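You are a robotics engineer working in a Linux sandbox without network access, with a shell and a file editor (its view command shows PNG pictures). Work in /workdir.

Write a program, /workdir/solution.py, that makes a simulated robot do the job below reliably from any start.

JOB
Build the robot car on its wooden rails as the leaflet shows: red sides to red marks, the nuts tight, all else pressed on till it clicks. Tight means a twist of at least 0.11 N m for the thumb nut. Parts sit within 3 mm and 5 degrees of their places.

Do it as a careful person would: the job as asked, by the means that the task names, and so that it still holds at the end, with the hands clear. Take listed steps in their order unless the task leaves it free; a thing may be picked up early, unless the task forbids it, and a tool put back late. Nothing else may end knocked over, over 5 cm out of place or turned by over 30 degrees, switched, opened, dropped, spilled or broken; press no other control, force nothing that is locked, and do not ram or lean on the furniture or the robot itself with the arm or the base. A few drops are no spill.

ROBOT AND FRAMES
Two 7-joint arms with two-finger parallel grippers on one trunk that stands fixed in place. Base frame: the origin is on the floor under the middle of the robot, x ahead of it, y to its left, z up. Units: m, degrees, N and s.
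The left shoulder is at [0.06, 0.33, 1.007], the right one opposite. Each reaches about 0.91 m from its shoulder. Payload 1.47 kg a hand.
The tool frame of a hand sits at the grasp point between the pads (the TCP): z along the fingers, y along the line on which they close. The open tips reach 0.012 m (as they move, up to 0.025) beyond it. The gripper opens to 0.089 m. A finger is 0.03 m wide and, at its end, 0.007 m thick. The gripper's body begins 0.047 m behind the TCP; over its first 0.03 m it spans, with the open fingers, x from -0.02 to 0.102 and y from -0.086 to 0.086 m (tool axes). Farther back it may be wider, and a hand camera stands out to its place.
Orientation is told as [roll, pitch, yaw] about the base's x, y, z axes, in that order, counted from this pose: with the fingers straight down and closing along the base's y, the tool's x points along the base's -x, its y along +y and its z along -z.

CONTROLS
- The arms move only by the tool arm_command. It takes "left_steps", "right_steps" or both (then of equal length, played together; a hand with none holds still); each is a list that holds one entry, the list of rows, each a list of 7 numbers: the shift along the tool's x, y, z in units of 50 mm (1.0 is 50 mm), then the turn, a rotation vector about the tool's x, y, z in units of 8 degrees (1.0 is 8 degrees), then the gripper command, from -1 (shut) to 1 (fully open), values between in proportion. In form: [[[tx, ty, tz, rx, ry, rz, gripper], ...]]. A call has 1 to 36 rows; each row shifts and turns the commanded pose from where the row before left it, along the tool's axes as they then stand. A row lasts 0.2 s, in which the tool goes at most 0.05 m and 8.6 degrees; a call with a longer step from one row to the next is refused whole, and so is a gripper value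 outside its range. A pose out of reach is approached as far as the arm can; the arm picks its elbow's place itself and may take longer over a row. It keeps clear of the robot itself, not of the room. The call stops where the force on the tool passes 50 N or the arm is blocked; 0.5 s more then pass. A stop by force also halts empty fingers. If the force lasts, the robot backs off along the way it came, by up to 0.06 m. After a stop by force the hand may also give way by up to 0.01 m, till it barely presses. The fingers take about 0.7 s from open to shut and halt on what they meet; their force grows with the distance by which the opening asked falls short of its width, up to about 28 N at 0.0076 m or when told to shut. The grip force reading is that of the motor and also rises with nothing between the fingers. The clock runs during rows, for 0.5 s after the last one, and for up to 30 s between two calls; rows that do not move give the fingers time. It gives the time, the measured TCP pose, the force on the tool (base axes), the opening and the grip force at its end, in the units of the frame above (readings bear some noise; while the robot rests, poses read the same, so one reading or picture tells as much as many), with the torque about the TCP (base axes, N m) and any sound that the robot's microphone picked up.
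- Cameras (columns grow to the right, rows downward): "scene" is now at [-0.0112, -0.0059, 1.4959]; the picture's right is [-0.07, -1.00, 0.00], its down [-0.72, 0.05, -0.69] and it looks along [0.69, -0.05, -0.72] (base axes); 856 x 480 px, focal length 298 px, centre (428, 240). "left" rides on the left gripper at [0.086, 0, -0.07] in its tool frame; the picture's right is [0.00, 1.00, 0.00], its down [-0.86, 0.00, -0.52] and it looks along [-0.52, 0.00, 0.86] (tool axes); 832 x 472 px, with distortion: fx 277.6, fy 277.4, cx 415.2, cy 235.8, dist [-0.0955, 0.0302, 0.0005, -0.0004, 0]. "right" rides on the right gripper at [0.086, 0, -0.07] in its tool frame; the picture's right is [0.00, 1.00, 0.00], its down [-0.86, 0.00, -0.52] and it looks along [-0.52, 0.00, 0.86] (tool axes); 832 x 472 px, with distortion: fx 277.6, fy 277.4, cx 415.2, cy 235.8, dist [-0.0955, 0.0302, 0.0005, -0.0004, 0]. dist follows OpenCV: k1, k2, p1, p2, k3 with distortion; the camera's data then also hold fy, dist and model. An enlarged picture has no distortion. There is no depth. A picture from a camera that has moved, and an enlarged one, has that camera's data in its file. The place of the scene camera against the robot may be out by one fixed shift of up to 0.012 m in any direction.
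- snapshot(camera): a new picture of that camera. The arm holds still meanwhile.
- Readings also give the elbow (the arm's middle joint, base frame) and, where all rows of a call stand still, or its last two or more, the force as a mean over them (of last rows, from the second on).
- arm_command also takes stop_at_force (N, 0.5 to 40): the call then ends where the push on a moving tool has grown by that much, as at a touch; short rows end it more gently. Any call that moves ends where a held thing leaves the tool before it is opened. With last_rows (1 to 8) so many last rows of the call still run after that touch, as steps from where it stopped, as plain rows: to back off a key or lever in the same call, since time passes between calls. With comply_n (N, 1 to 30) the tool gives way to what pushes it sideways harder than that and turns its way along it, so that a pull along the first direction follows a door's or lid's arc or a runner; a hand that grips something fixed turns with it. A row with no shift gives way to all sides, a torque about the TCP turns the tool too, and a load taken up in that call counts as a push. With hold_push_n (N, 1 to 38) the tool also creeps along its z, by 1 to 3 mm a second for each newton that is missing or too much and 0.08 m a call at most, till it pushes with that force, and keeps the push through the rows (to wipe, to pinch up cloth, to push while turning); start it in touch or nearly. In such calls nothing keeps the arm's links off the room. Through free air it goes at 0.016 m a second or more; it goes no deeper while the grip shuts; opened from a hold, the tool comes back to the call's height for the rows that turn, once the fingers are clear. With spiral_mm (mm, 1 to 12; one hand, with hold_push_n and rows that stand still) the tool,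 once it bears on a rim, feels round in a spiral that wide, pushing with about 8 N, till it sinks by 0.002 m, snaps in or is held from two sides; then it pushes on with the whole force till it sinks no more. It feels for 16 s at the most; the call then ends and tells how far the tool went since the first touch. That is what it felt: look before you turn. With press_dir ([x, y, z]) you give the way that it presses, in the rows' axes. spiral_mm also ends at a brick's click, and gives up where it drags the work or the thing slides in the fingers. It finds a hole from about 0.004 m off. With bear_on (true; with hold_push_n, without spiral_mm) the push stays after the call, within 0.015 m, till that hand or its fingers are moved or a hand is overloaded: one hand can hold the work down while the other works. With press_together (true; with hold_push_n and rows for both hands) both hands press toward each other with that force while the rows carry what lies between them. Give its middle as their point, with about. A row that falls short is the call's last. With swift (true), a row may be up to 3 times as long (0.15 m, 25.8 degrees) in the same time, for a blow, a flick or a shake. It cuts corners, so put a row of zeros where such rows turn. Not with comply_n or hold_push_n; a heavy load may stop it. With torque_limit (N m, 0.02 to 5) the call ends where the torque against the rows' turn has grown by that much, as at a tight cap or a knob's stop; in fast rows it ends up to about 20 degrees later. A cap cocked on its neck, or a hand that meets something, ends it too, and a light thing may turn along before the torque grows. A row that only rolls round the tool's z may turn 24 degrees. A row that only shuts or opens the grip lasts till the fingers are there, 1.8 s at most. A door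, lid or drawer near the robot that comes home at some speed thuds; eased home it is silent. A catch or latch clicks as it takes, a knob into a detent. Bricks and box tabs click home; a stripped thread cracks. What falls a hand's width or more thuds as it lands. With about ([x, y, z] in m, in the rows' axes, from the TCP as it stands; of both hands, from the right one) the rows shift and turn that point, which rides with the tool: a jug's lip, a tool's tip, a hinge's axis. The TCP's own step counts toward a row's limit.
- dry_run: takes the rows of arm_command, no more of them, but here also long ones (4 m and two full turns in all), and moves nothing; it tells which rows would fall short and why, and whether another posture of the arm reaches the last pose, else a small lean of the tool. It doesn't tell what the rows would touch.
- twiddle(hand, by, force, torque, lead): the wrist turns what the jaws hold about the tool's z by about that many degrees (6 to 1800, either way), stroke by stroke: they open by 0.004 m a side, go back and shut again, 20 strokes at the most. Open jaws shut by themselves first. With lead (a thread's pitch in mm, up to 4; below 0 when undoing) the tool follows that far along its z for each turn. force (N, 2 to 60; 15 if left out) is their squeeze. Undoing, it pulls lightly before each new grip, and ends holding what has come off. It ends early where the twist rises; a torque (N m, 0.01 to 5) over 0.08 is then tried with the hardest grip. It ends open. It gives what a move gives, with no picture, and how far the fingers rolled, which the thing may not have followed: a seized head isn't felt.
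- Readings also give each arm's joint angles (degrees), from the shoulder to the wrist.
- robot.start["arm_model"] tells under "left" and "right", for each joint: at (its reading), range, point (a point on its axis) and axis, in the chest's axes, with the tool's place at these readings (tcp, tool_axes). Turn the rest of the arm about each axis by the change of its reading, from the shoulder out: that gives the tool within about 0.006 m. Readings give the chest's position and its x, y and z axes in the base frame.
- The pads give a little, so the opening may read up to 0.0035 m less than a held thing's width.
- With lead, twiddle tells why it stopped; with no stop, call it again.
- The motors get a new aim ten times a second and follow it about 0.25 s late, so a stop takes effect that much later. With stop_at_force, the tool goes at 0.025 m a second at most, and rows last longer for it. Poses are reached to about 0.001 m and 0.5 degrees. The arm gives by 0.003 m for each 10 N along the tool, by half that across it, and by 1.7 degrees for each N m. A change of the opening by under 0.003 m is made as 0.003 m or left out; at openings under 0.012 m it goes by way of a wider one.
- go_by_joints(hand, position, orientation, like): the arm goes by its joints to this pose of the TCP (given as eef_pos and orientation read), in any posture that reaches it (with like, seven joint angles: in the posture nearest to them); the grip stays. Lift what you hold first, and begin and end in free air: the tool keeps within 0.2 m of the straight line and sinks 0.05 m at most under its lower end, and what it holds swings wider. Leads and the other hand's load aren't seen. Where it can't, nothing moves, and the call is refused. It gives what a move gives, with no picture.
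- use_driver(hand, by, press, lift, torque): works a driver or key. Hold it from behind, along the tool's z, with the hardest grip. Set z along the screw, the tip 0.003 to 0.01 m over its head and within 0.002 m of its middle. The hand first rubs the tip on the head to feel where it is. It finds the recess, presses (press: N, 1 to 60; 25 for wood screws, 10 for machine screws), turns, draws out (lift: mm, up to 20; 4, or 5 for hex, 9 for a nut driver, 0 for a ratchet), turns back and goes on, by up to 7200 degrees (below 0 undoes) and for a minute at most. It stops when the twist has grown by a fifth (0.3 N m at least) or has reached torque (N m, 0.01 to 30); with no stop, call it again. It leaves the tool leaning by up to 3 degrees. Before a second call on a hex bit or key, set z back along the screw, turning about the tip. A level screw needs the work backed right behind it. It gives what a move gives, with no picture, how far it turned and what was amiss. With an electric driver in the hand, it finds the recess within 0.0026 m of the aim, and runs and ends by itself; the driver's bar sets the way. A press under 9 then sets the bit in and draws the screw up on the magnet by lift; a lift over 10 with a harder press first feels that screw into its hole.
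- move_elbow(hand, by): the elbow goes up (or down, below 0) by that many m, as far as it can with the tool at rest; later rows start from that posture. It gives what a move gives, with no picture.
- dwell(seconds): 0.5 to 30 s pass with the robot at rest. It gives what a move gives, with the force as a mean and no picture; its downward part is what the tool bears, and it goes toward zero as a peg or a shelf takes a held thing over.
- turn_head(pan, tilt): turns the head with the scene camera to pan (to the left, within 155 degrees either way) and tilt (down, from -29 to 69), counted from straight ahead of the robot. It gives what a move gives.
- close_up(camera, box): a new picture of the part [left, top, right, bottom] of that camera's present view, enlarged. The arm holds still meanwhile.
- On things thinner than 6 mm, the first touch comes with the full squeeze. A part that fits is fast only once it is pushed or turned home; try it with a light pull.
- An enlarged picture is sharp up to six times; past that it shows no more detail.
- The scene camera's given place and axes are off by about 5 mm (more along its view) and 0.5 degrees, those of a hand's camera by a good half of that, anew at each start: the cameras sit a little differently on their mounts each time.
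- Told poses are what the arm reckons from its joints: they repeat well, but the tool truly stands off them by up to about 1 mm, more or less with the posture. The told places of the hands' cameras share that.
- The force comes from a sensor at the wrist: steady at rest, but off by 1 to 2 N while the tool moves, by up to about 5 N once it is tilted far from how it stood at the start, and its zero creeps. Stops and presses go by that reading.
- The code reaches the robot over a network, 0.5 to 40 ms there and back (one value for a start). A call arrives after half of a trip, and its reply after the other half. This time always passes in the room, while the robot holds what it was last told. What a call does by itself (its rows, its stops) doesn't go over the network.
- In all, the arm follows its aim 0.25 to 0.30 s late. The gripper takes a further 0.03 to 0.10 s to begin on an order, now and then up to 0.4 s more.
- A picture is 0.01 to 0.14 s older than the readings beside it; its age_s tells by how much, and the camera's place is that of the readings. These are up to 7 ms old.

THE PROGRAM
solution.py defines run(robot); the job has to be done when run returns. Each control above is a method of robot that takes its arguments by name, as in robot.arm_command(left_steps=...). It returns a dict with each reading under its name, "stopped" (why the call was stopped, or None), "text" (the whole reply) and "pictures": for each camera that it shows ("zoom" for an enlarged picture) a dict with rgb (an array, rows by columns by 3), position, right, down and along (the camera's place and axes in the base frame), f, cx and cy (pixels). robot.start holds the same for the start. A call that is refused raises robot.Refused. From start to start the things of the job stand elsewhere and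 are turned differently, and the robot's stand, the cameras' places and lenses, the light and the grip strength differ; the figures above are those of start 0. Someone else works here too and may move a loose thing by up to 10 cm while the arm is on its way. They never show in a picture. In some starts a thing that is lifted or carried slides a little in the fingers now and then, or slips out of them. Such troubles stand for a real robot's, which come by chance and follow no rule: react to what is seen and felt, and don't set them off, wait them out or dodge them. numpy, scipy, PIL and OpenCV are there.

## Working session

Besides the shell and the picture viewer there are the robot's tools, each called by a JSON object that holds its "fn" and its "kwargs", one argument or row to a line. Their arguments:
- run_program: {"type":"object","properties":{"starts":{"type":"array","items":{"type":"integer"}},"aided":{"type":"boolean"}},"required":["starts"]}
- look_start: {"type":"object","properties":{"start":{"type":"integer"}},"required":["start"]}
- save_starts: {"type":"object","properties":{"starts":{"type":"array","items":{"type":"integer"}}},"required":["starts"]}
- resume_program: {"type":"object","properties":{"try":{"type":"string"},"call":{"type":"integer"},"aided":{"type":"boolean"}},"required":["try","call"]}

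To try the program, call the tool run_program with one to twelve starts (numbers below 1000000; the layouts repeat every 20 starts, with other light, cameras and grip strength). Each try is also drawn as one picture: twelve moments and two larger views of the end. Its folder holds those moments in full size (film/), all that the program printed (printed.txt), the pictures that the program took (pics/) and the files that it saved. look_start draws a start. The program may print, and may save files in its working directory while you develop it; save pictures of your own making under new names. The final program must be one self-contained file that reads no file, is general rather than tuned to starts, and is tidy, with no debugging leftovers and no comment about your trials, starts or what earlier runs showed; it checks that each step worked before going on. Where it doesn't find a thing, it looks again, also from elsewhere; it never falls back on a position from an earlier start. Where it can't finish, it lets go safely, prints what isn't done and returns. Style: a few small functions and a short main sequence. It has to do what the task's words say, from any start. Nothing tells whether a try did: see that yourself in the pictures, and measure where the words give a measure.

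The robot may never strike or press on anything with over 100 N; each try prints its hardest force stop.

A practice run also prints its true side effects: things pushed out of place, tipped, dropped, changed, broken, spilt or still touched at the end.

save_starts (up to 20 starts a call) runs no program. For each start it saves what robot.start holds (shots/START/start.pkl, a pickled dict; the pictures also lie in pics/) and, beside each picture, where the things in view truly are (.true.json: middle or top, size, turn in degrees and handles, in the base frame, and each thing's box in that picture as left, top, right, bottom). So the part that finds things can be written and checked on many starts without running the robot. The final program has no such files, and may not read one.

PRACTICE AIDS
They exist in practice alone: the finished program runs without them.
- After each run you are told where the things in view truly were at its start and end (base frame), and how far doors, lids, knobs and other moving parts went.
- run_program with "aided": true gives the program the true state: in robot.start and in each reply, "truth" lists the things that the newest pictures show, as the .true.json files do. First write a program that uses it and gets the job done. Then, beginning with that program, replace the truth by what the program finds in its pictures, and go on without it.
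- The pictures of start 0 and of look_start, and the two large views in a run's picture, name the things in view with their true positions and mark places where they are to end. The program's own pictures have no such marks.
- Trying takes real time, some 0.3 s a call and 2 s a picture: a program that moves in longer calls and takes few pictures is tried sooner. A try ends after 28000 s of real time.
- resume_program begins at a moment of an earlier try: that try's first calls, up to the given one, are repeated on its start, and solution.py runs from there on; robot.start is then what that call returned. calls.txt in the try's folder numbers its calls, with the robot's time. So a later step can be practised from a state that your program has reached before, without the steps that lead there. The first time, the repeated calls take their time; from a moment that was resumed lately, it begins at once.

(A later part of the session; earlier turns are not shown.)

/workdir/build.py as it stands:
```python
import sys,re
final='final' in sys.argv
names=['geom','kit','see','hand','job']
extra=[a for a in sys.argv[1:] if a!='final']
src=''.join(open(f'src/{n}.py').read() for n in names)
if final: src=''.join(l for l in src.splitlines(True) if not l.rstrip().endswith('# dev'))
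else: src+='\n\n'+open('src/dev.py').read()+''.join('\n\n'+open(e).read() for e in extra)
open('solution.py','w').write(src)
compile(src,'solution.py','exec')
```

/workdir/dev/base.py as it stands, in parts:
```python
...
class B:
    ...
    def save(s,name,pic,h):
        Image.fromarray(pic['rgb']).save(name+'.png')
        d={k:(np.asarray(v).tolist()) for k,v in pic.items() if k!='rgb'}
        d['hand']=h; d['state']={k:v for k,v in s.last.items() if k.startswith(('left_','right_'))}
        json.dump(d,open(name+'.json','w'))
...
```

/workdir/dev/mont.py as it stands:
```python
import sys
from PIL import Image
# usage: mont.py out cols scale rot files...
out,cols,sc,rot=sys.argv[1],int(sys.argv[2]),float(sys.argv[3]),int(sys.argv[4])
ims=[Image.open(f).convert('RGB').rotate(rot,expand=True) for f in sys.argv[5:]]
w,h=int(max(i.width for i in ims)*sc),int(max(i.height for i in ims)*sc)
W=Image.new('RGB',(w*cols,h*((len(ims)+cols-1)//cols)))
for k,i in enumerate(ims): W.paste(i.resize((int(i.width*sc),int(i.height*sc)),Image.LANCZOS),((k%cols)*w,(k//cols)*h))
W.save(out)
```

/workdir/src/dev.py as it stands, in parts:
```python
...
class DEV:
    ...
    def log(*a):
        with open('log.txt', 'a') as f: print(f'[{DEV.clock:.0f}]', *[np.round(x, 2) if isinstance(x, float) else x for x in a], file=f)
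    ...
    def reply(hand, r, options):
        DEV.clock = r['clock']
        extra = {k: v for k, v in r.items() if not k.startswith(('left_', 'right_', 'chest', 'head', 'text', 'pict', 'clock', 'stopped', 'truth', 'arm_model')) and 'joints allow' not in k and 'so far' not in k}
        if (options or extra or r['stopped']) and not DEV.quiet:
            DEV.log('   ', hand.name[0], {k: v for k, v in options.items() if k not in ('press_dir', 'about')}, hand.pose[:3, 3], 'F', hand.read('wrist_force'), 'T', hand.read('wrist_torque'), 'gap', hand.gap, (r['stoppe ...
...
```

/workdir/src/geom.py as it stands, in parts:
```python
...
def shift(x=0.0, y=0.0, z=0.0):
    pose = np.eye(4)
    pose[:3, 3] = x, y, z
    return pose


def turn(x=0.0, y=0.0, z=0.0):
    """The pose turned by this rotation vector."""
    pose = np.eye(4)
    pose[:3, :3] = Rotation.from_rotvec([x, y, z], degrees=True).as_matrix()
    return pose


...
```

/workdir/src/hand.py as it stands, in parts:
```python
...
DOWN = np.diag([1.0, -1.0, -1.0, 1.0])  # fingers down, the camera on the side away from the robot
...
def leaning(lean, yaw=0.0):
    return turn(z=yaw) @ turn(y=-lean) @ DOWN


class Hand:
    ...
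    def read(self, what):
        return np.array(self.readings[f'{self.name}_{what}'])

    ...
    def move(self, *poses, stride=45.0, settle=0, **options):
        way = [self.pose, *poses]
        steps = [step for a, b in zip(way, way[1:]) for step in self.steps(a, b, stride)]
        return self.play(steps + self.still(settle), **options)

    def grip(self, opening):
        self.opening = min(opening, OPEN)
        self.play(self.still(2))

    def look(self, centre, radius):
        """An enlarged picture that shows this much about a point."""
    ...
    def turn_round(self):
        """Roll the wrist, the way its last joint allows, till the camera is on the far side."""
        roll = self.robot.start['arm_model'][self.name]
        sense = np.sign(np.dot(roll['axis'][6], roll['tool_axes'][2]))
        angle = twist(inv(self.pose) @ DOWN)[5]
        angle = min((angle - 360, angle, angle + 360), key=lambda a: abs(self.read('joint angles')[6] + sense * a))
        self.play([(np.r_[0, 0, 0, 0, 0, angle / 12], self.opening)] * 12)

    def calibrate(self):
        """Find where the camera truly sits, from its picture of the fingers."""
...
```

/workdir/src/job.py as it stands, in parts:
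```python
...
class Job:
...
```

View /tmp/m.png

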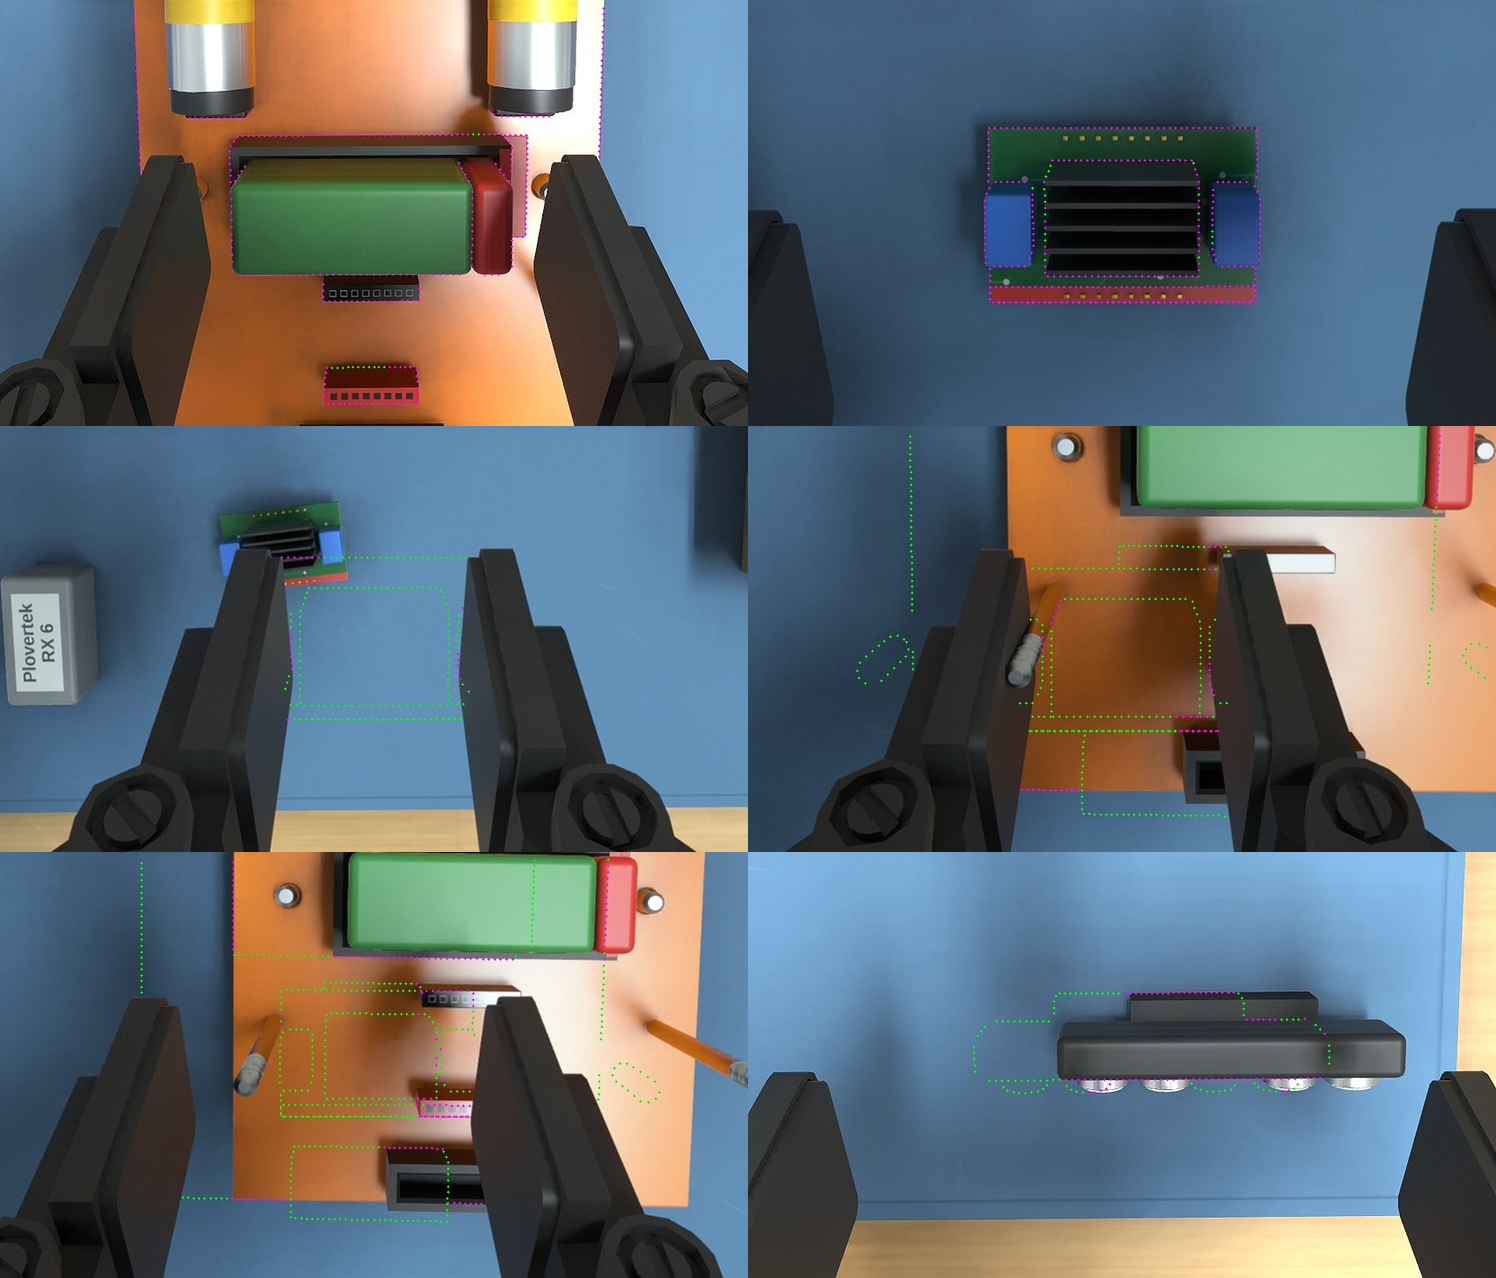

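```bash
cd /workdir/runs/007_start0; ls film pics | head -60; python3 - <<'E'
from PIL import Image
import glob, numpy as np
fs=sorted(glob.glob('film/*'))
print(fs)
a=Image.open(fs[9]).convert('RGB'); b=Image.open(fs[10]).convert('RGB')
print(a.size)
W=Image.new('RGB',(a.width*2,a.height*2))
a2=np.array(a.convert('L')); b2=np.array(b.convert('L'))
Image.fromarray(np.dstack([a2,b2,b2])).resize((a.width*2,a.height*2),Image.LANCZOS).save('/tmp/m.png')
E
```

```text
film:
00_0s.png
01_18s.png
02_36s.png
03_49s.png
04_66s.png
05_85s.png
06_103s.png
07_125s.png
08_149s.png
09_167s.png
10_203s.png
11_233s.png

pics:
000_left.json
000_left.png
000_right.json
000_right.png
000_scene.json
000_scene.png
007_zoom.json
007_zoom.png
010_zoom.json
010_zoom.png
017_zoom.json
017_zoom.png
020_zoom.json
020_zoom.png
025_zoom.json
025_zoom.png
031_zoom.json
031_zoom.png
033_zoom.json
033_zoom.png
042_zoom.json
042_zoom.png
046_zoom.json
046_zoom.png
052_zoom.json
052_zoom.png
055_zoom.json
055_zoom.png
064_zoom.json
064_zoom.png
066_zoom.json
066_zoom.png
073_zoom.json
073_zoom.png
075_zoom.json
075_zoom.png
084_zoom.json
084_zoom.png
088_zoom.json
088_zoom.png
094_zoom.json
094_zoom.png
096_zoom.json
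096_zoom.png
105_zoom.json
['film/00_0s.png', 'film/01_18s.png', 'film/02_36s.png', 'film/03_49s.png', 'film/04_66s.png', 'film/05_85s.png', 'film/06_103s.png', 'film/07_125s.png', 'film/08_149s.png', 'film/09_167s.png', 'film/10_203s.png', 'film/11_233s.png']
(640, 400)
```

View /tmp/m.png

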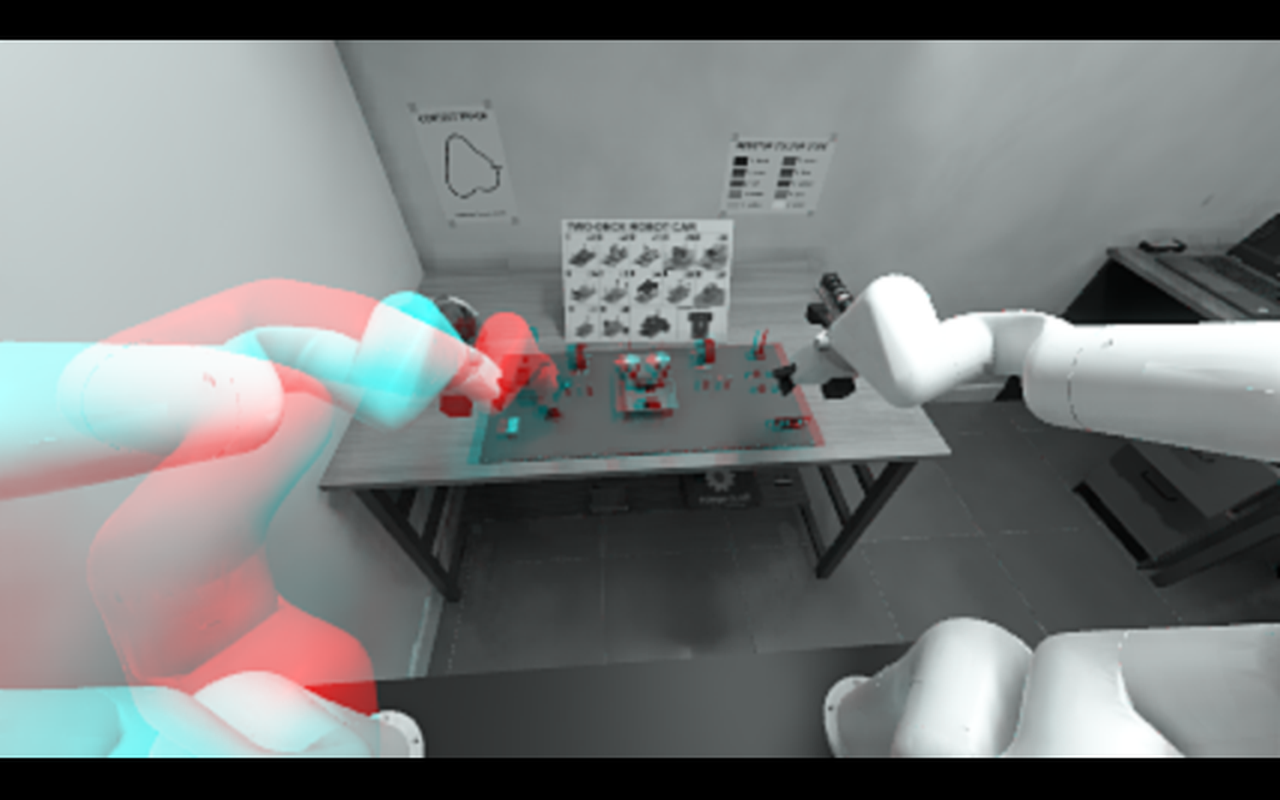

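```bash
cd /workdir
cat > dev/x_look.py <<'E'
def run(robot):
    job = Job(robot)
    for hand in (job.right, job.left):
        hand.move(shift(470, -100 + 260 * hand.side, 1050) @ turn(z=180) @ DOWN)
    for hand in (job.right, job.left):
        hand.turn_round()
        hand.move(shift(640, -55 + 230 * hand.side, 990) @ leaning(20), settle=2)
        hand.calibrate()
        hand.grip(89)
    for hand in (job.right, job.left):
        robot.snapshot(camera=hand.name)
        v = hand.look(np.array([700, -55 + 170 * hand.side, 751]), 175)
        v = hand.look(np.array([700, -55 + 200 * hand.side, 751]), 110)
        DEV.log(hand.name, hand.read('joint angles'), hand.read('elbow'))
E
python3 build.py dev/x_look.py
```

```text
(no output)
```

{"fn": "run_program", "kwargs": {
  "starts": [1,2,3,4,5,6,7,8,9,10,11,12]
}}

```text
start 1: the program ran to its end; ended at 26 s after 24 calls; force stops 0; side effects: none; picture: runs/008_start1/film.png
truly, at the start (base frame, m): gear motor middle [0.607, 0.085, 0.762], turned 177.0 degrees; gear motor middle [0.606, -0.195, 0.762], turned 3.0 degrees; long spacer middle [0.712, 0.08, 0.769], turned -90.0 degrees; long spacer middle [0.712, -0.19, 0.769], turned -90.0 degrees; long spacer middle [0.712, 0.13, 0.769], turned -90.0 degrees; long spacer middle [0.712, -0.24, 0.769], turned -90.0 degrees; upper deck middle [0.774, 0.235, 0.77], turned -90.0 degrees; motor strap middle [0.587, 0.15, 0.763], turned -90.0 degrees; motor strap middle [0.587, -0.26, 0.763], turned -90.0 degrees; green power pack middle [0.652, -0.27, 0.765], turned -90.0 degrees; motor driver unit middle [0.652, 0.16, 0.764], turned -90.0 degrees; headlight bar middle [0.586, -0.355, 0.764], turned -90.0 degrees; thumb nut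 middle [0.747, -0.32, 0.757], turned -90.0 degrees; thumb nut middle [0.747, -0.37, 0.757], turned -90.0 degrees; thumb nut middle [0.697, -0.32, 0.757], turned -90.0 degrees; thumb nut middle [0.697, -0.37, 0.757], turned -90.0 degrees
truly, at the end (base frame, m): gear motor middle [0.607, 0.085, 0.762], turned 177.0 degrees; gear motor middle [0.606, -0.195, 0.762], turned 3.0 degrees; long spacer middle [0.712, 0.08, 0.769], turned -90.0 degrees; long spacer middle [0.712, -0.19, 0.769], turned -90.0 degrees; long spacer middle [0.712, 0.13, 0.769], turned -90.0 degrees; long spacer middle [0.712, -0.24, 0.769], turned -90.0 degrees; upper deck middle [0.774, 0.235, 0.77], turned -90.0 degrees; motor strap middle [0.587, 0.15, 0.763], turned -90.0 degrees; motor strap middle [0.587, -0.26, 0.763], turned -90.0 degrees; green power pack middle [0.652, -0.27, 0.765], turned -90.0 degrees; motor driver unit middle [0.652, 0.16, 0.764], turned -90.0 degrees; headlight bar middle [0.586, -0.355, 0.764], turned -90.0 degrees; thumb nut middle [0.747, -0.32, 0.757], turned -90.0 degrees; thumb nut middle [0.747, -0.37, 0.757], turned -90.0 degrees; thumb nut middle [0.697, -0.32, 0.757], turned -90.0 degrees; thumb nut middle [0.697, -0.37, 0.757], turned -90.0 degrees

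start 2: the program ran to its end; ended at 27 s after 24 calls; force stops 0; side effects: none; picture: runs/008_start2/film.png
truly, at the start (base frame, m): gear motor middle [0.607, 0.085, 0.762], turned 177.0 degrees; gear motor middle [0.606, -0.195, 0.762], turned 3.0 degrees; long spacer middle [0.712, 0.08, 0.769], turned -90.0 degrees; long spacer middle [0.712, -0.19, 0.769], turned -90.0 degrees; long spacer middle [0.712, 0.13, 0.769], turned -90.0 degrees; long spacer middle [0.712, -0.24, 0.769], turned -90.0 degrees; upper deck middle [0.774, 0.235, 0.77], turned -90.0 degrees; motor strap middle [0.587, 0.15, 0.763], turned -90.0 degrees; motor strap middle [0.587, -0.26, 0.763], turned -90.0 degrees; green power pack middle [0.652, -0.27, 0.765], turned -90.0 degrees; motor driver unit middle [0.652, 0.16, 0.764], turned -90.0 degrees; headlight bar middle [0.586, -0.355, 0.764], turned -90.0 degrees; thumb nut middle [0.747, -0.32, 0.757], turned -90.0 degrees; thumb nut middle [0.747, -0.37, 0.757], turned -90.0 degrees; thumb nut middle [0.697, -0.32, 0.757], turned -90.0 degrees; thumb nut middle [0.697, -0.37, 0.757], turned -90.0 degrees
truly, at the end (base frame, m): gear motor middle [0.607, 0.085, 0.762], turned 177.0 degrees; gear motor middle [0.606, -0.195, 0.762], turned 3.0 degrees; long spacer middle [0.712, 0.08, 0.769], turned -90.0 degrees; long spacer middle [0.712, -0.19, 0.769], turned -90.0 degrees; long spacer middle [0.712, 0.13, 0.769], turned -90.0 degrees; long spacer middle [0.712, -0.24, 0.769], turned -90.0 degrees; upper deck middle [0.774, 0.235, 0.77], turned -90.0 degrees; motor strap middle [0.587, 0.15, 0.763], turned -90.0 degrees; motor strap middle [0.587, -0.26, 0.763], turned -90.0 degrees; green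 power pack middle [0.652, -0.27, 0.765], turned -90.0 degrees; motor driver unit middle [0.652, 0.16, 0.764], turned -90.0 degrees; headlight bar middle [0.586, -0.355, 0.764], turned -90.0 degrees; thumb nut middle [0.747, -0.32, 0.757], turned -90.0 degrees; thumb nut middle [0.747, -0.37, 0.757], turned -90.0 degrees; thumb nut middle [0.697, -0.32, 0.757], turned -90.0 degrees; thumb nut middle [0.697, -0.37, 0.757], turned -90.0 degrees

start 3: the program ran to its end; ended at 27 s after 24 calls; force stops 0; side effects: none; picture: runs/008_start3/film.png
truly, at the start (base frame, m): gear motor middle [0.606, 0.085, 0.762], turned 177.0 degrees; gear motor middle [0.606, -0.195, 0.762], turned 3.0 degrees; long spacer middle [0.712, 0.08, 0.769], turned -90.0 degrees; long spacer middle [0.712, -0.19, 0.769], turned -90.0 degrees; long spacer middle [0.712, 0.13, 0.769], turned -90.0 degrees; long spacer middle [0.712, -0.24, 0.769], turned -90.0 degrees; upper deck middle [0.774, 0.235, 0.77], turned -90.0 degrees; motor strap middle [0.587, 0.15, 0.763], turned -90.0 degrees; motor strap middle [0.587, -0.26, 0.763], turned -90.0 degrees; green power pack middle [0.652, -0.27, 0.765], turned -90.0 degrees; motor driver unit middle [0.652, 0.16, 0.764], turned -90.0 degrees; headlight bar middle [0.586, -0.355, 0.764], turned -90.0 degrees; thumb nut middle [0.747, -0.32, 0.757], turned -90.0 degrees; thumb nut middle [0.747, -0.37, 0.757], turned -90.0 degrees; thumb nut middle [0.697, -0.32, 0.757], turned -90.0 degrees; thumb nut middle [0.697, -0.37, 0.757], turned -90.0 degrees
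truly, at the end (base frame, m): gear motor middle [0.606, 0.085, 0.762], turned 177.0 degrees; gear motor middle [0.606, -0.195, 0.762], turned 3.0 degrees; long spacer middle [0.712, 0.08, 0.769], turned -90.0 degrees; long spacer middle [0.712, -0.19, 0.769], turned -90.0 degrees; long spacer middle [0.712, 0.13, 0.769], turned -90.0 degrees; long spacer middle [0.712, -0.24, 0.769], turned -90.0 degrees; upper deck middle [0.774, 0.235, 0.77], turned -90.0 degrees; motor strap middle [0.587, 0.15, 0.763], turned -90.0 degrees; motor strap middle [0.587, -0.26, 0.763], turned -90.0 degrees; green power pack middle [0.652, -0.27, 0.765], turned -90.0 degrees; motor driver unit middle [0.652, 0.16, 0.764], turned -90.0 degrees; headlight bar middle [0.586, -0.355, 0.764], turned -90.0 degrees; thumb nut middle [0.747, -0.32, 0.757], turned -90.0 degrees; thumb nut middle [0.747, -0.37, 0.757], turned -90.0 degrees; thumb nut middle [0.697, -0.32, 0.757], turned -90.0 degrees; thumb nut middle [0.697, -0.37, 0.757], turned -90.0 degrees

start 4: the program ran to its end; ended at 27 s after 24 calls; force stops 0; side effects: none; picture: runs/008_start4/film.png
truly, at the start (base frame, m): gear motor middle [0.607, 0.085, 0.762], turned 177.0 degrees; gear motor middle [0.606, -0.195, 0.762], turned 3.0 degrees; long spacer middle [0.712, 0.08, 0.769], turned -90.0 degrees; long spacer middle [0.712, -0.19, 0.769], turned -90.0 degrees; long spacer middle [0.712, 0.13, 0.769], turned -90.0 degrees; long spacer middle [0.712, -0.24, 0.769], turned -90.0 degrees; upper deck middle [0.774, 0.235, 0.77], turned -90.0 degrees; motor strap middle [0.587, 0.15, 0.763], turned -90.0 degrees; motor strap middle [0.587, -0.26, 0.763], turned -90.0 degrees; green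 power pack middle [0.652, -0.27, 0.765], turned -90.0 degrees; motor driver unit middle [0.652, 0.16, 0.764], turned -90.0 degrees; headlight bar middle [0.586, -0.355, 0.764], turned -90.0 degrees; thumb nut middle [0.747, -0.32, 0.757], turned -90.0 degrees; thumb nut middle [0.747, -0.37, 0.757], turned -90.0 degrees; thumb nut middle [0.697, -0.32, 0.757], turned -90.0 degrees; thumb nut middle [0.697, -0.37, 0.757], turned -90.0 degrees
truly, at the end (base frame, m): gear motor middle [0.607, 0.085, 0.762], turned 177.0 degrees; gear motor middle [0.606, -0.195, 0.762], turned 3.0 degrees; long spacer middle [0.712, 0.08, 0.769], turned -90.0 degrees; long spacer middle [0.712, -0.19, 0.769], turned -90.0 degrees; long spacer middle [0.712, 0.13, 0.769], turned -90.0 degrees; long spacer middle [0.712, -0.24, 0.769], turned -90.0 degrees; upper deck middle [0.774, 0.235, 0.77], turned -90.0 degrees; motor strap middle [0.587, 0.15, 0.763], turned -90.0 degrees; motor strap middle [0.587, -0.26, 0.763], turned -90.0 degrees; green power pack middle [0.652, -0.27, 0.765], turned -90.0 degrees; motor driver unit middle [0.652, 0.16, 0.764], turned -90.0 degrees; headlight bar middle [0.586, -0.355, 0.764], turned -90.0 degrees; thumb nut middle [0.747, -0.32, 0.757], turned -90.0 degrees; thumb nut middle [0.747, -0.37, 0.757], turned -90.0 degrees; thumb nut middle [0.697, -0.32, 0.757], turned -90.0 degrees; thumb nut middle [0.697, -0.37, 0.757], turned -90.0 degrees

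start 5: the program ran to its end; ended at 25 s after 24 calls; force stops 0; side effects: none; picture: runs/008_start5/film.png
truly, at the start (base frame, m): gear motor middle [0.607, 0.085, 0.762], turned 177.0 degrees; gear motor middle [0.606, -0.195, 0.762], turned 3.0 degrees; long spacer middle [0.712, 0.08, 0.769], turned -90.0 degrees; long spacer middle [0.712, -0.19, 0.769], turned -90.0 degrees; long spacer middle [0.712, 0.13, 0.769], turned -90.0 degrees; long spacer middle [0.712, -0.24, 0.769], turned -90.0 degrees; upper deck middle [0.774, 0.235, 0.77], turned -90.0 degrees; motor strap middle [0.587, 0.15, 0.763], turned -90.0 degrees; motor strap middle [0.587, -0.26, 0.763], turned -90.0 degrees; green power pack middle [0.652, -0.27, 0.765], turned -90.0 degrees; motor driver unit middle [0.652, 0.16, 0.764], turned -90.0 degrees; headlight bar middle [0.586, -0.355, 0.764], turned -90.0 degrees; thumb nut middle [0.747, -0.32, 0.757], turned -90.0 degrees; thumb nut middle [0.747, -0.37, 0.757], turned -90.0 degrees; thumb nut middle [0.697, -0.32, 0.757], turned -90.0 degrees; thumb nut middle [0.697, -0.37, 0.757], turned -90.0 degrees
truly, at the end (base frame, m): gear motor middle [0.607, 0.085, 0.762], turned 177.0 degrees; gear motor middle [0.606, -0.195, 0.762], turned 3.0 degrees; long spacer middle [0.712, 0.08, 0.769], turned -90.0 degrees; long spacer middle [0.712, -0.19, 0.769], turned -90.0 degrees; long spacer middle [0.712, 0.13, 0.769], turned -90.0 degrees; long spacer middle [0.712, -0.24, 0.769], turned -90.0 degrees; upper deck middle [0.774, 0.235, 0.77], turned -90.0 degrees; motor strap middle [0.587, 0.15, 0.763], turned -90.0 degrees; motor strap middle [0.587, -0.26, 0.763], turned -90.0 degrees; green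 power pack middle [0.652, -0.27, 0.765], turned -90.0 degrees; motor driver unit middle [0.652, 0.16, 0.764], turned -90.0 degrees; headlight bar middle [0.586, -0.355, 0.764], turned -90.0 degrees; thumb nut middle [0.747, -0.32, 0.757], turned -90.0 degrees; thumb nut middle [0.747, -0.37, 0.757], turned -90.0 degrees; thumb nut middle [0.697, -0.32, 0.757], turned -90.0 degrees; thumb nut middle [0.697, -0.37, 0.757], turned -90.0 degrees

start 6: the program ran to its end; ended at 25 s after 24 calls; force stops 0; side effects: none; picture: runs/008_start6/film.png
truly, at the start (base frame, m): gear motor middle [0.607, 0.085, 0.762], turned 177.0 degrees; gear motor middle [0.606, -0.195, 0.762], turned 3.0 degrees; long spacer middle [0.712, 0.08, 0.769], turned -90.0 degrees; long spacer middle [0.712, -0.19, 0.769], turned -90.0 degrees; long spacer middle [0.712, 0.13, 0.769], turned -90.0 degrees; long spacer middle [0.712, -0.24, 0.769], turned -90.0 degrees; upper deck middle [0.774, 0.235, 0.77], turned -90.0 degrees; motor strap middle [0.587, 0.15, 0.763], turned -90.0 degrees; motor strap middle [0.587, -0.26, 0.763], turned -90.0 degrees; green power pack middle [0.652, -0.27, 0.765], turned -90.0 degrees; motor driver unit middle [0.652, 0.16, 0.764], turned -90.0 degrees; headlight bar middle [0.586, -0.355, 0.764], turned -90.0 degrees; thumb nut middle [0.747, -0.32, 0.757], turned -90.0 degrees; thumb nut middle [0.747, -0.37, 0.757], turned -90.0 degrees; thumb nut middle [0.697, -0.32, 0.757], turned -90.0 degrees; thumb nut middle [0.697, -0.37, 0.757], turned -90.0 degrees
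truly, at the end (base frame, m): gear motor middle [0.607, 0.085, 0.762], turned 177.0 degrees; gear motor middle [0.606, -0.195, 0.762], turned 3.0 degrees; long spacer middle [0.712, 0.08, 0.769], turned -90.0 degrees; long spacer middle [0.712, -0.19, 0.769], turned -90.0 degrees; long spacer middle [0.712, 0.13, 0.769], turned -90.0 degrees; long spacer middle [0.712, -0.24, 0.769], turned -90.0 degrees; upper deck middle [0.774, 0.235, 0.77], turned -90.0 degrees; motor strap middle [0.587, 0.15, 0.763], turned -90.0 degrees; motor strap middle [0.587, -0.26, 0.763], turned -90.0 degrees; green power pack middle [0.652, -0.27, 0.765], turned -90.0 degrees; motor driver unit middle [0.652, 0.16, 0.764], turned -90.0 degrees; headlight bar middle [0.586, -0.355, 0.764], turned -90.0 degrees; thumb nut middle [0.747, -0.32, 0.757], turned -90.0 degrees; thumb nut middle [0.747, -0.37, 0.757], turned -90.0 degrees; thumb nut middle [0.697, -0.32, 0.757], turned -90.0 degrees; thumb nut middle [0.697, -0.37, 0.757], turned -90.0 degrees

start 7: the program ran to its end; ended at 26 s after 24 calls; force stops 0; side effects: none; picture: runs/008_start7/film.png
truly, at the start (base frame, m): gear motor middle [0.607, 0.085, 0.762], turned 177.0 degrees; gear motor middle [0.606, -0.195, 0.762], turned 3.0 degrees; long spacer middle [0.712, 0.08, 0.769], turned -90.0 degrees; long spacer middle [0.712, -0.19, 0.769], turned -90.0 degrees; long spacer middle [0.712, 0.13, 0.769], turned -90.0 degrees; long spacer middle [0.712, -0.24, 0.769], turned -90.0 degrees; upper deck middle [0.774, 0.235, 0.77], turned -90.0 degrees; motor strap middle [0.587, 0.15, 0.763], turned -90.0 degrees; motor strap middle [0.587, -0.26, 0.763], turned -90.0 degrees; green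 power pack middle [0.652, -0.27, 0.765], turned -90.0 degrees; motor driver unit middle [0.652, 0.16, 0.764], turned -90.0 degrees; headlight bar middle [0.586, -0.355, 0.764], turned -90.0 degrees; thumb nut middle [0.747, -0.32, 0.757], turned -90.0 degrees; thumb nut middle [0.747, -0.37, 0.757], turned -90.0 degrees; thumb nut middle [0.697, -0.32, 0.757], turned -90.0 degrees; thumb nut middle [0.697, -0.37, 0.757], turned -90.0 degrees
truly, at the end (base frame, m): gear motor middle [0.607, 0.085, 0.762], turned 177.0 degrees; gear motor middle [0.606, -0.195, 0.762], turned 3.0 degrees; long spacer middle [0.712, 0.08, 0.769], turned -90.0 degrees; long spacer middle [0.712, -0.19, 0.769], turned -90.0 degrees; long spacer middle [0.712, 0.13, 0.769], turned -90.0 degrees; long spacer middle [0.712, -0.24, 0.769], turned -90.0 degrees; upper deck middle [0.774, 0.235, 0.77], turned -90.0 degrees; motor strap middle [0.587, 0.15, 0.763], turned -90.0 degrees; motor strap middle [0.587, -0.26, 0.763], turned -90.0 degrees; green power pack middle [0.652, -0.27, 0.765], turned -90.0 degrees; motor driver unit middle [0.652, 0.16, 0.764], turned -90.0 degrees; headlight bar middle [0.586, -0.355, 0.764], turned -90.0 degrees; thumb nut middle [0.747, -0.32, 0.757], turned -90.0 degrees; thumb nut middle [0.747, -0.37, 0.757], turned -90.0 degrees; thumb nut middle [0.697, -0.32, 0.757], turned -90.0 degrees; thumb nut middle [0.697, -0.37, 0.757], turned -90.0 degrees

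start 8: the program ran to its end; ended at 26 s after 24 calls; force stops 0; side effects: none; picture: runs/008_start8/film.png
truly, at the start (base frame, m): gear motor middle [0.607, 0.085, 0.762], turned 177.0 degrees; gear motor middle [0.606, -0.195, 0.762], turned 3.0 degrees; long spacer middle [0.712, 0.08, 0.769], turned -90.0 degrees; long spacer middle [0.712, -0.19, 0.769], turned -90.0 degrees; long spacer middle [0.712, 0.13, 0.769], turned -90.0 degrees; long spacer middle [0.712, -0.24, 0.769], turned -90.0 degrees; upper deck middle [0.774, 0.235, 0.77], turned -90.0 degrees; motor strap middle [0.587, 0.15, 0.763], turned -90.0 degrees; motor strap middle [0.587, -0.26, 0.763], turned -90.0 degrees; green power pack middle [0.652, -0.27, 0.765], turned -90.0 degrees; motor driver unit middle [0.652, 0.16, 0.764], turned -90.0 degrees; headlight bar middle [0.586, -0.355, 0.764], turned -90.0 degrees; thumb nut middle [0.747, -0.32, 0.757], turned -90.0 degrees; thumb nut middle [0.747, -0.37, 0.757], turned -90.0 degrees; thumb nut middle [0.697, -0.32, 0.757], turned -90.0 degrees; thumb nut middle [0.697, -0.37, 0.757], turned -90.0 degrees
truly, at the end (base frame, m): gear motor middle [0.607, 0.085, 0.762], turned 177.0 degrees; gear motor middle [0.606, -0.195, 0.762], turned 3.0 degrees; long spacer middle [0.712, 0.08, 0.769], turned -90.0 degrees; long spacer middle [0.712, -0.19, 0.769], turned -90.0 degrees; long spacer middle [0.712, 0.13, 0.769], turned -90.0 degrees; long spacer middle [0.712, -0.24, 0.769], turned -90.0 degrees; upper deck middle [0.774, 0.235, 0.77], turned -90.0 degrees; motor strap middle [0.587, 0.15, 0.763], turned -90.0 degrees; motor strap middle [0.587, -0.26, 0.763], turned -90.0 degrees; green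 power pack middle [0.652, -0.27, 0.765], turned -90.0 degrees; motor driver unit middle [0.652, 0.16, 0.764], turned -90.0 degrees; headlight bar middle [0.586, -0.355, 0.764], turned -90.0 degrees; thumb nut middle [0.747, -0.32, 0.757], turned -90.0 degrees; thumb nut middle [0.747, -0.37, 0.757], turned -90.0 degrees; thumb nut middle [0.697, -0.32, 0.757], turned -90.0 degrees; thumb nut middle [0.697, -0.37, 0.757], turned -90.0 degrees

start 9: the program ran to its end; ended at 25 s after 24 calls; force stops 0; side effects: none; picture: runs/008_start9/film.png
truly, at the start (base frame, m): gear motor middle [0.607, 0.085, 0.762], turned 177.0 degrees; gear motor middle [0.606, -0.195, 0.762], turned 3.0 degrees; long spacer middle [0.712, 0.08, 0.769], turned -90.0 degrees; long spacer middle [0.712, -0.19, 0.769], turned -90.0 degrees; long spacer middle [0.712, 0.13, 0.769], turned -90.0 degrees; long spacer middle [0.712, -0.24, 0.769], turned -90.0 degrees; upper deck middle [0.774, 0.235, 0.77], turned -90.0 degrees; motor strap middle [0.587, 0.15, 0.763], turned -90.0 degrees; motor strap middle [0.587, -0.26, 0.763], turned -90.0 degrees; green power pack middle [0.652, -0.27, 0.765], turned -90.0 degrees; motor driver unit middle [0.652, 0.16, 0.764], turned -90.0 degrees; headlight bar middle [0.586, -0.355, 0.764], turned -90.0 degrees; thumb nut middle [0.747, -0.32, 0.757], turned -90.0 degrees; thumb nut middle [0.747, -0.37, 0.757], turned -90.0 degrees; thumb nut middle [0.697, -0.32, 0.757], turned -90.0 degrees; thumb nut middle [0.697, -0.37, 0.757], turned -90.0 degrees
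truly, at the end (base frame, m): gear motor middle [0.607, 0.085, 0.762], turned 177.0 degrees; gear motor middle [0.606, -0.195, 0.762], turned 3.0 degrees; long spacer middle [0.712, 0.08, 0.769], turned -90.0 degrees; long spacer middle [0.712, -0.19, 0.769], turned -90.0 degrees; long spacer middle [0.712, 0.13, 0.769], turned -90.0 degrees; long spacer middle [0.712, -0.24, 0.769], turned -90.0 degrees; upper deck middle [0.774, 0.235, 0.77], turned -90.0 degrees; motor strap middle [0.587, 0.15, 0.763], turned -90.0 degrees; motor strap middle [0.587, -0.26, 0.763], turned -90.0 degrees; green power pack middle [0.652, -0.27, 0.765], turned -90.0 degrees; motor driver unit middle [0.652, 0.16, 0.764], turned -90.0 degrees; headlight bar middle [0.586, -0.355, 0.764], turned -90.0 degrees; thumb nut middle [0.747, -0.32, 0.757], turned -90.0 degrees; thumb nut middle [0.747, -0.37, 0.757], turned -90.0 degrees; thumb nut middle [0.697, -0.32, 0.757], turned -90.0 degrees; thumb nut middle [0.697, -0.37, 0.757], turned -90.0 degrees

start 10: the program ran to its end; ended at 26 s after 24 calls; force stops 0; side effects: none; picture: runs/008_start10/film.png
truly, at the start (base frame, m): gear motor middle [0.607, 0.085, 0.762], turned 177.0 degrees; gear motor middle [0.606, -0.195, 0.762], turned 3.0 degrees; long spacer middle [0.712, 0.08, 0.769], turned -90.0 degrees; long spacer middle [0.712, -0.19, 0.769], turned -90.0 degrees; long spacer middle [0.712, 0.13, 0.769], turned -90.0 degrees; long spacer middle [0.712, -0.24, 0.769], turned -90.0 degrees; upper deck middle [0.774, 0.235, 0.77], turned -90.0 degrees; motor strap middle [0.587, 0.15, 0.763], turned -90.0 degrees; motor strap middle [0.587, -0.26, 0.763], turned -90.0 degrees; green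 power pack middle [0.652, -0.27, 0.765], turned -90.0 degrees; motor driver unit middle [0.652, 0.16, 0.764], turned -90.0 degrees; headlight bar middle [0.586, -0.355, 0.764], turned -90.0 degrees; thumb nut middle [0.747, -0.32, 0.757], turned -90.0 degrees; thumb nut middle [0.747, -0.37, 0.757], turned -90.0 degrees; thumb nut middle [0.697, -0.32, 0.757], turned -90.0 degrees; thumb nut middle [0.697, -0.37, 0.757], turned -90.0 degrees
truly, at the end (base frame, m): gear motor middle [0.607, 0.085, 0.762], turned 177.0 degrees; gear motor middle [0.606, -0.195, 0.762], turned 3.0 degrees; long spacer middle [0.712, 0.08, 0.769], turned -90.0 degrees; long spacer middle [0.712, -0.19, 0.769], turned -90.0 degrees; long spacer middle [0.712, 0.13, 0.769], turned -90.0 degrees; long spacer middle [0.712, -0.24, 0.769], turned -90.0 degrees; upper deck middle [0.774, 0.235, 0.77], turned -90.0 degrees; motor strap middle [0.587, 0.15, 0.763], turned -90.0 degrees; motor strap middle [0.587, -0.26, 0.763], turned -90.0 degrees; green power pack middle [0.652, -0.27, 0.765], turned -90.0 degrees; motor driver unit middle [0.652, 0.16, 0.764], turned -90.0 degrees; headlight bar middle [0.586, -0.355, 0.764], turned -90.0 degrees; thumb nut middle [0.747, -0.32, 0.757], turned -90.0 degrees; thumb nut middle [0.747, -0.37, 0.757], turned -90.0 degrees; thumb nut middle [0.697, -0.32, 0.757], turned -90.0 degrees; thumb nut middle [0.697, -0.37, 0.757], turned -90.0 degrees

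start 11: the program ran to its end; ended at 27 s after 24 calls; force stops 0; side effects: none; picture: runs/008_start11/film.png
truly, at the start (base frame, m): gear motor middle [0.607, 0.085, 0.762], turned 177.0 degrees; gear motor middle [0.606, -0.195, 0.762], turned 3.0 degrees; long spacer middle [0.712, 0.08, 0.769], turned -90.0 degrees; long spacer middle [0.712, -0.19, 0.769], turned -90.0 degrees; long spacer middle [0.712, 0.13, 0.769], turned -90.0 degrees; long spacer middle [0.712, -0.24, 0.769], turned -90.0 degrees; upper deck middle [0.774, 0.235, 0.77], turned -90.0 degrees; motor strap middle [0.587, 0.15, 0.763], turned -90.0 degrees; motor strap middle [0.587, -0.26, 0.763], turned -90.0 degrees; green power pack middle [0.652, -0.27, 0.765], turned -90.0 degrees; motor driver unit middle [0.652, 0.16, 0.764], turned -90.0 degrees; headlight bar middle [0.586, -0.355, 0.764], turned -90.0 degrees; thumb nut middle [0.747, -0.32, 0.757], turned -90.0 degrees; thumb nut middle [0.747, -0.37, 0.757], turned -90.0 degrees; thumb nut middle [0.697, -0.32, 0.757], turned -90.0 degrees; thumb nut middle [0.697, -0.37, 0.757], turned -90.0 degrees
truly, at the end (base frame, m): gear motor middle [0.607, 0.085, 0.762], turned 177.0 degrees; gear motor middle [0.606, -0.195, 0.762], turned 3.0 degrees; long spacer middle [0.712, 0.08, 0.769], turned -90.0 degrees; long spacer middle [0.712, -0.19, 0.769], turned -90.0 degrees; long spacer middle [0.712, 0.13, 0.769], turned -90.0 degrees; long spacer middle [0.712, -0.24, 0.769], turned -90.0 degrees; upper deck middle [0.774, 0.235, 0.77], turned -90.0 degrees; motor strap middle [0.587, 0.15, 0.763], turned -90.0 degrees; motor strap middle [0.587, -0.26, 0.763], turned -90.0 degrees; green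 power pack middle [0.652, -0.27, 0.765], turned -90.0 degrees; motor driver unit middle [0.652, 0.16, 0.764], turned -90.0 degrees; headlight bar middle [0.586, -0.355, 0.764], turned -90.0 degrees; thumb nut middle [0.747, -0.32, 0.757], turned -90.0 degrees; thumb nut middle [0.747, -0.37, 0.757], turned -90.0 degrees; thumb nut middle [0.697, -0.32, 0.757], turned -90.0 degrees; thumb nut middle [0.697, -0.37, 0.757], turned -90.0 degrees

start 12: the program ran to its end; ended at 25 s after 24 calls; force stops 0; side effects: none; picture: runs/008_start12/film.png
truly, at the start (base frame, m): gear motor middle [0.607, 0.085, 0.762], turned 177.0 degrees; gear motor middle [0.606, -0.195, 0.762], turned 3.0 degrees; long spacer middle [0.712, 0.08, 0.769], turned -90.0 degrees; long spacer middle [0.712, -0.19, 0.769], turned -90.0 degrees; long spacer middle [0.712, 0.13, 0.769], turned -90.0 degrees; long spacer middle [0.712, -0.24, 0.769], turned -90.0 degrees; upper deck middle [0.774, 0.235, 0.77], turned -90.0 degrees; motor strap middle [0.587, 0.15, 0.763], turned -90.0 degrees; motor strap middle [0.587, -0.26, 0.763], turned -90.0 degrees; green power pack middle [0.652, -0.27, 0.765], turned -90.0 degrees; motor driver unit middle [0.652, 0.16, 0.764], turned -90.0 degrees; headlight bar middle [0.586, -0.355, 0.764], turned -90.0 degrees; thumb nut middle [0.747, -0.32, 0.757], turned -90.0 degrees; thumb nut middle [0.747, -0.37, 0.757], turned -90.0 degrees; thumb nut middle [0.697, -0.32, 0.757], turned -90.0 degrees; thumb nut middle [0.697, -0.37, 0.757], turned -90.0 degrees
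truly, at the end (base frame, m): gear motor middle [0.607, 0.085, 0.762], turned 177.0 degrees; gear motor middle [0.606, -0.195, 0.762], turned 3.0 degrees; long spacer middle [0.712, 0.08, 0.769], turned -90.0 degrees; long spacer middle [0.712, -0.19, 0.769], turned -90.0 degrees; long spacer middle [0.712, 0.13, 0.769], turned -90.0 degrees; long spacer middle [0.712, -0.24, 0.769], turned -90.0 degrees; upper deck middle [0.774, 0.235, 0.77], turned -90.0 degrees; motor strap middle [0.587, 0.15, 0.763], turned -90.0 degrees; motor strap middle [0.587, -0.26, 0.763], turned -90.0 degrees; green power pack middle [0.652, -0.27, 0.765], turned -90.0 degrees; motor driver unit middle [0.652, 0.16, 0.764], turned -90.0 degrees; headlight bar middle [0.586, -0.355, 0.764], turned -90.0 degrees; thumb nut middle [0.747, -0.32, 0.757], turned -90.0 degrees; thumb nut middle [0.747, -0.37, 0.757], turned -90.0 degrees; thumb nut middle [0.697, -0.32, 0.757], turned -90.0 degrees; thumb nut middle [0.697, -0.37, 0.757], turned -90.0 degrees
```

```bash
cd /workdir/runs; ls 008_start1/pics; tail -n 6 008_start1/log.txt; grep -h calib 008_start*/log.txt | awk 'NR%2==0' | cut -c1-80; python3 ../dev/mont.py /tmp/m.png 2 0.95 0 008_start1/pics/0{19,22}_*.png 008_start1/pics/0{20,23,21,24}_zoom.png
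```

```text
000_left.json
000_left.png
000_right.json
000_right.png
000_scene.json
000_scene.png
007_zoom.json
007_zoom.png
009_zoom.json
009_zoom.png
017_zoom.json
017_zoom.png
020_zoom.json
020_zoom.png
023_right.json
023_right.png
024_zoom.json
024_zoom.png
025_zoom.json
025_zoom.png
026_left.json
026_left.png
027_zoom.json
027_zoom.png
028_zoom.json
028_zoom.png
[10] calibrate right [-1.   -2.88  2.74  0.02 -0.    0.01] 0.99
[11] calibrate right [-1.03 -2.93  2.5   0.03  0.02  0.02] 0.97
[21] calibrate left [-1.95  0.62  5.14 -0.02  0.07 -0.14] 0.98
[23] calibrate left [-2.16  0.58  4.92 -0.02  0.16 -0.2 ] 0.99
[26] right [ 39.9   8.5 -36.5 111.7   5.4  41.5   1. ] [ 0.15 -0.3   1.29]
[26] left [ 20.4  11.1  -4.2 105.9  -7.2  44.   20.8] [0.16 0.3  1.28]
[11] calibrate right [-1.03 -2.93  2.5   0.03  0.02  0.02] 0.97
[23] calibrate left [-2.16  0.58  4.92 -0.02  0.16 -0.2 ] 0.99
[12] calibrate right [-1.39  0.92 -1.19 -0.03  0.07 -0.22] 0.95
[23] calibrate left [ 1.1   0.74 -4.97 -0.04  0.05  0.16] 0.99
[13] calibrate right [ 2.86  2.44 -1.25 -0.07 -0.13  0.1 ] 0.98
[24] calibrate left [-0.52 -0.15  6.54  0.    0.03  0.04] 1.0
[11] calibrate right [-1.38 -3.1  -3.62 -0.01 -0.39 -0.09] 0.95
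[22] calibrate left [-1.03 -0.3  -4.05  0.01  0.14 -0.01] 0.99
[12] calibrate right [ 2.76 -3.56  2.14  0.02  0.07 -0.14] 0.97
[24] calibrate left [ 0.68  0.18 -0.88 -0.02 -0.05  0.18] 0.97
[13] calibrate right [-0.31  1.07 -6.07 -0.01 -0.05 -0.03] 0.99
[24] calibrate left [ 0.28 -1.18 -1.97  0.02  0.11  0.02] 0.98
[13] calibrate right [-0.78 -2.54 -3.85  0.   -0.22  0.02] 0.99
[24] calibrate left [ 1.04 -0.55  1.5  -0.   -0.07 -0.1 ] 0.99
[11] calibrate right [-0.47 -0.08 -7.07 -0.01  0.   -0.01] 0.97
[22] calibrate left [-0.21 -1.02  1.97  0.03  0.04  0.3 ] 0.98
[11] calibrate right [-0.31 -0.42  2.42  0.01 -0.11  0.19] 0.98
[22] calibrate left [-2.16 -0.37 -2.39 -0.01  0.08  0.17] 0.99
[12] calibrate right [-1.08  0.26 -3.76  0.02 -0.08  0.26] 0.98
[22] calibrate left [-0.18  1.04  0.77 -0.02 -0.02  0.18] 0.99
[11] calibrate right [ 2.42 -0.9   4.98 -0.02 -0.02 -0.01] 0.99
[22] calibrate left [ 4.28  2.68 -0.09  0.    0.03  0.06] 0.99
[11] calibrate right [ 1.01  1.22 -4.19 -0.05 -0.01  0.09] 0.99
[22] calibrate left [-0.73 -1.3  -3.66  0.    0.21 -0.04] 0.98Traceback (most recent call last):
  File "/workdir/runs/../dev/mont.py", line 5, in <module>
    ims=[Image.open(f).convert('RGB').rotate(rot,expand=True) for f in sys.argv[5:]]
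         ~~~~~~~~~~^^^
    fp = builtins.open(filename, "rb")
FileNotFoundError: [Errno 2] No such file or directory: '008_start1/pics/019_*.png'
```

View /tmp/m.png

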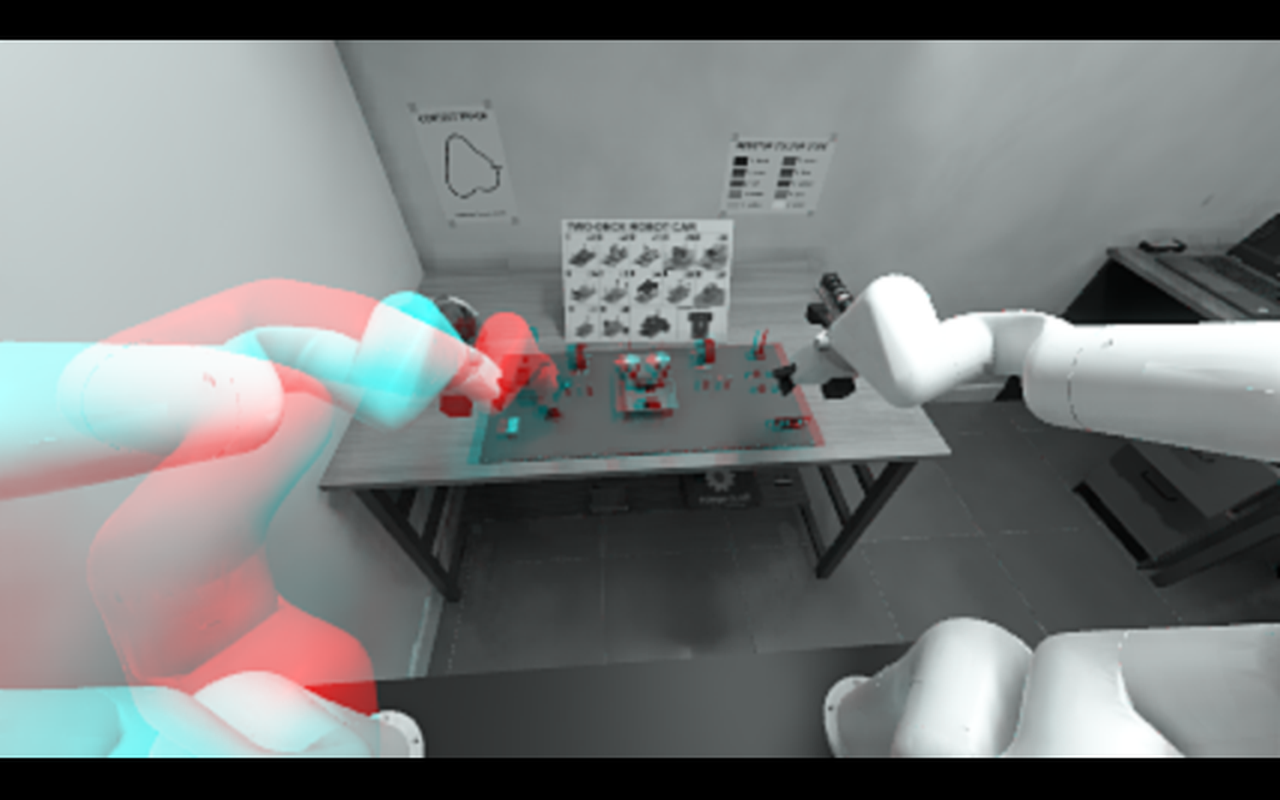

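```bash
cd /workdir/runs; python3 ../dev/mont.py /tmp/m.png 2 0.95 0 008_start1/pics/0{26_left,23_right}.png 008_start1/pics/0{27,24,28,25}_zoom.png
```

```text
(no output)
```

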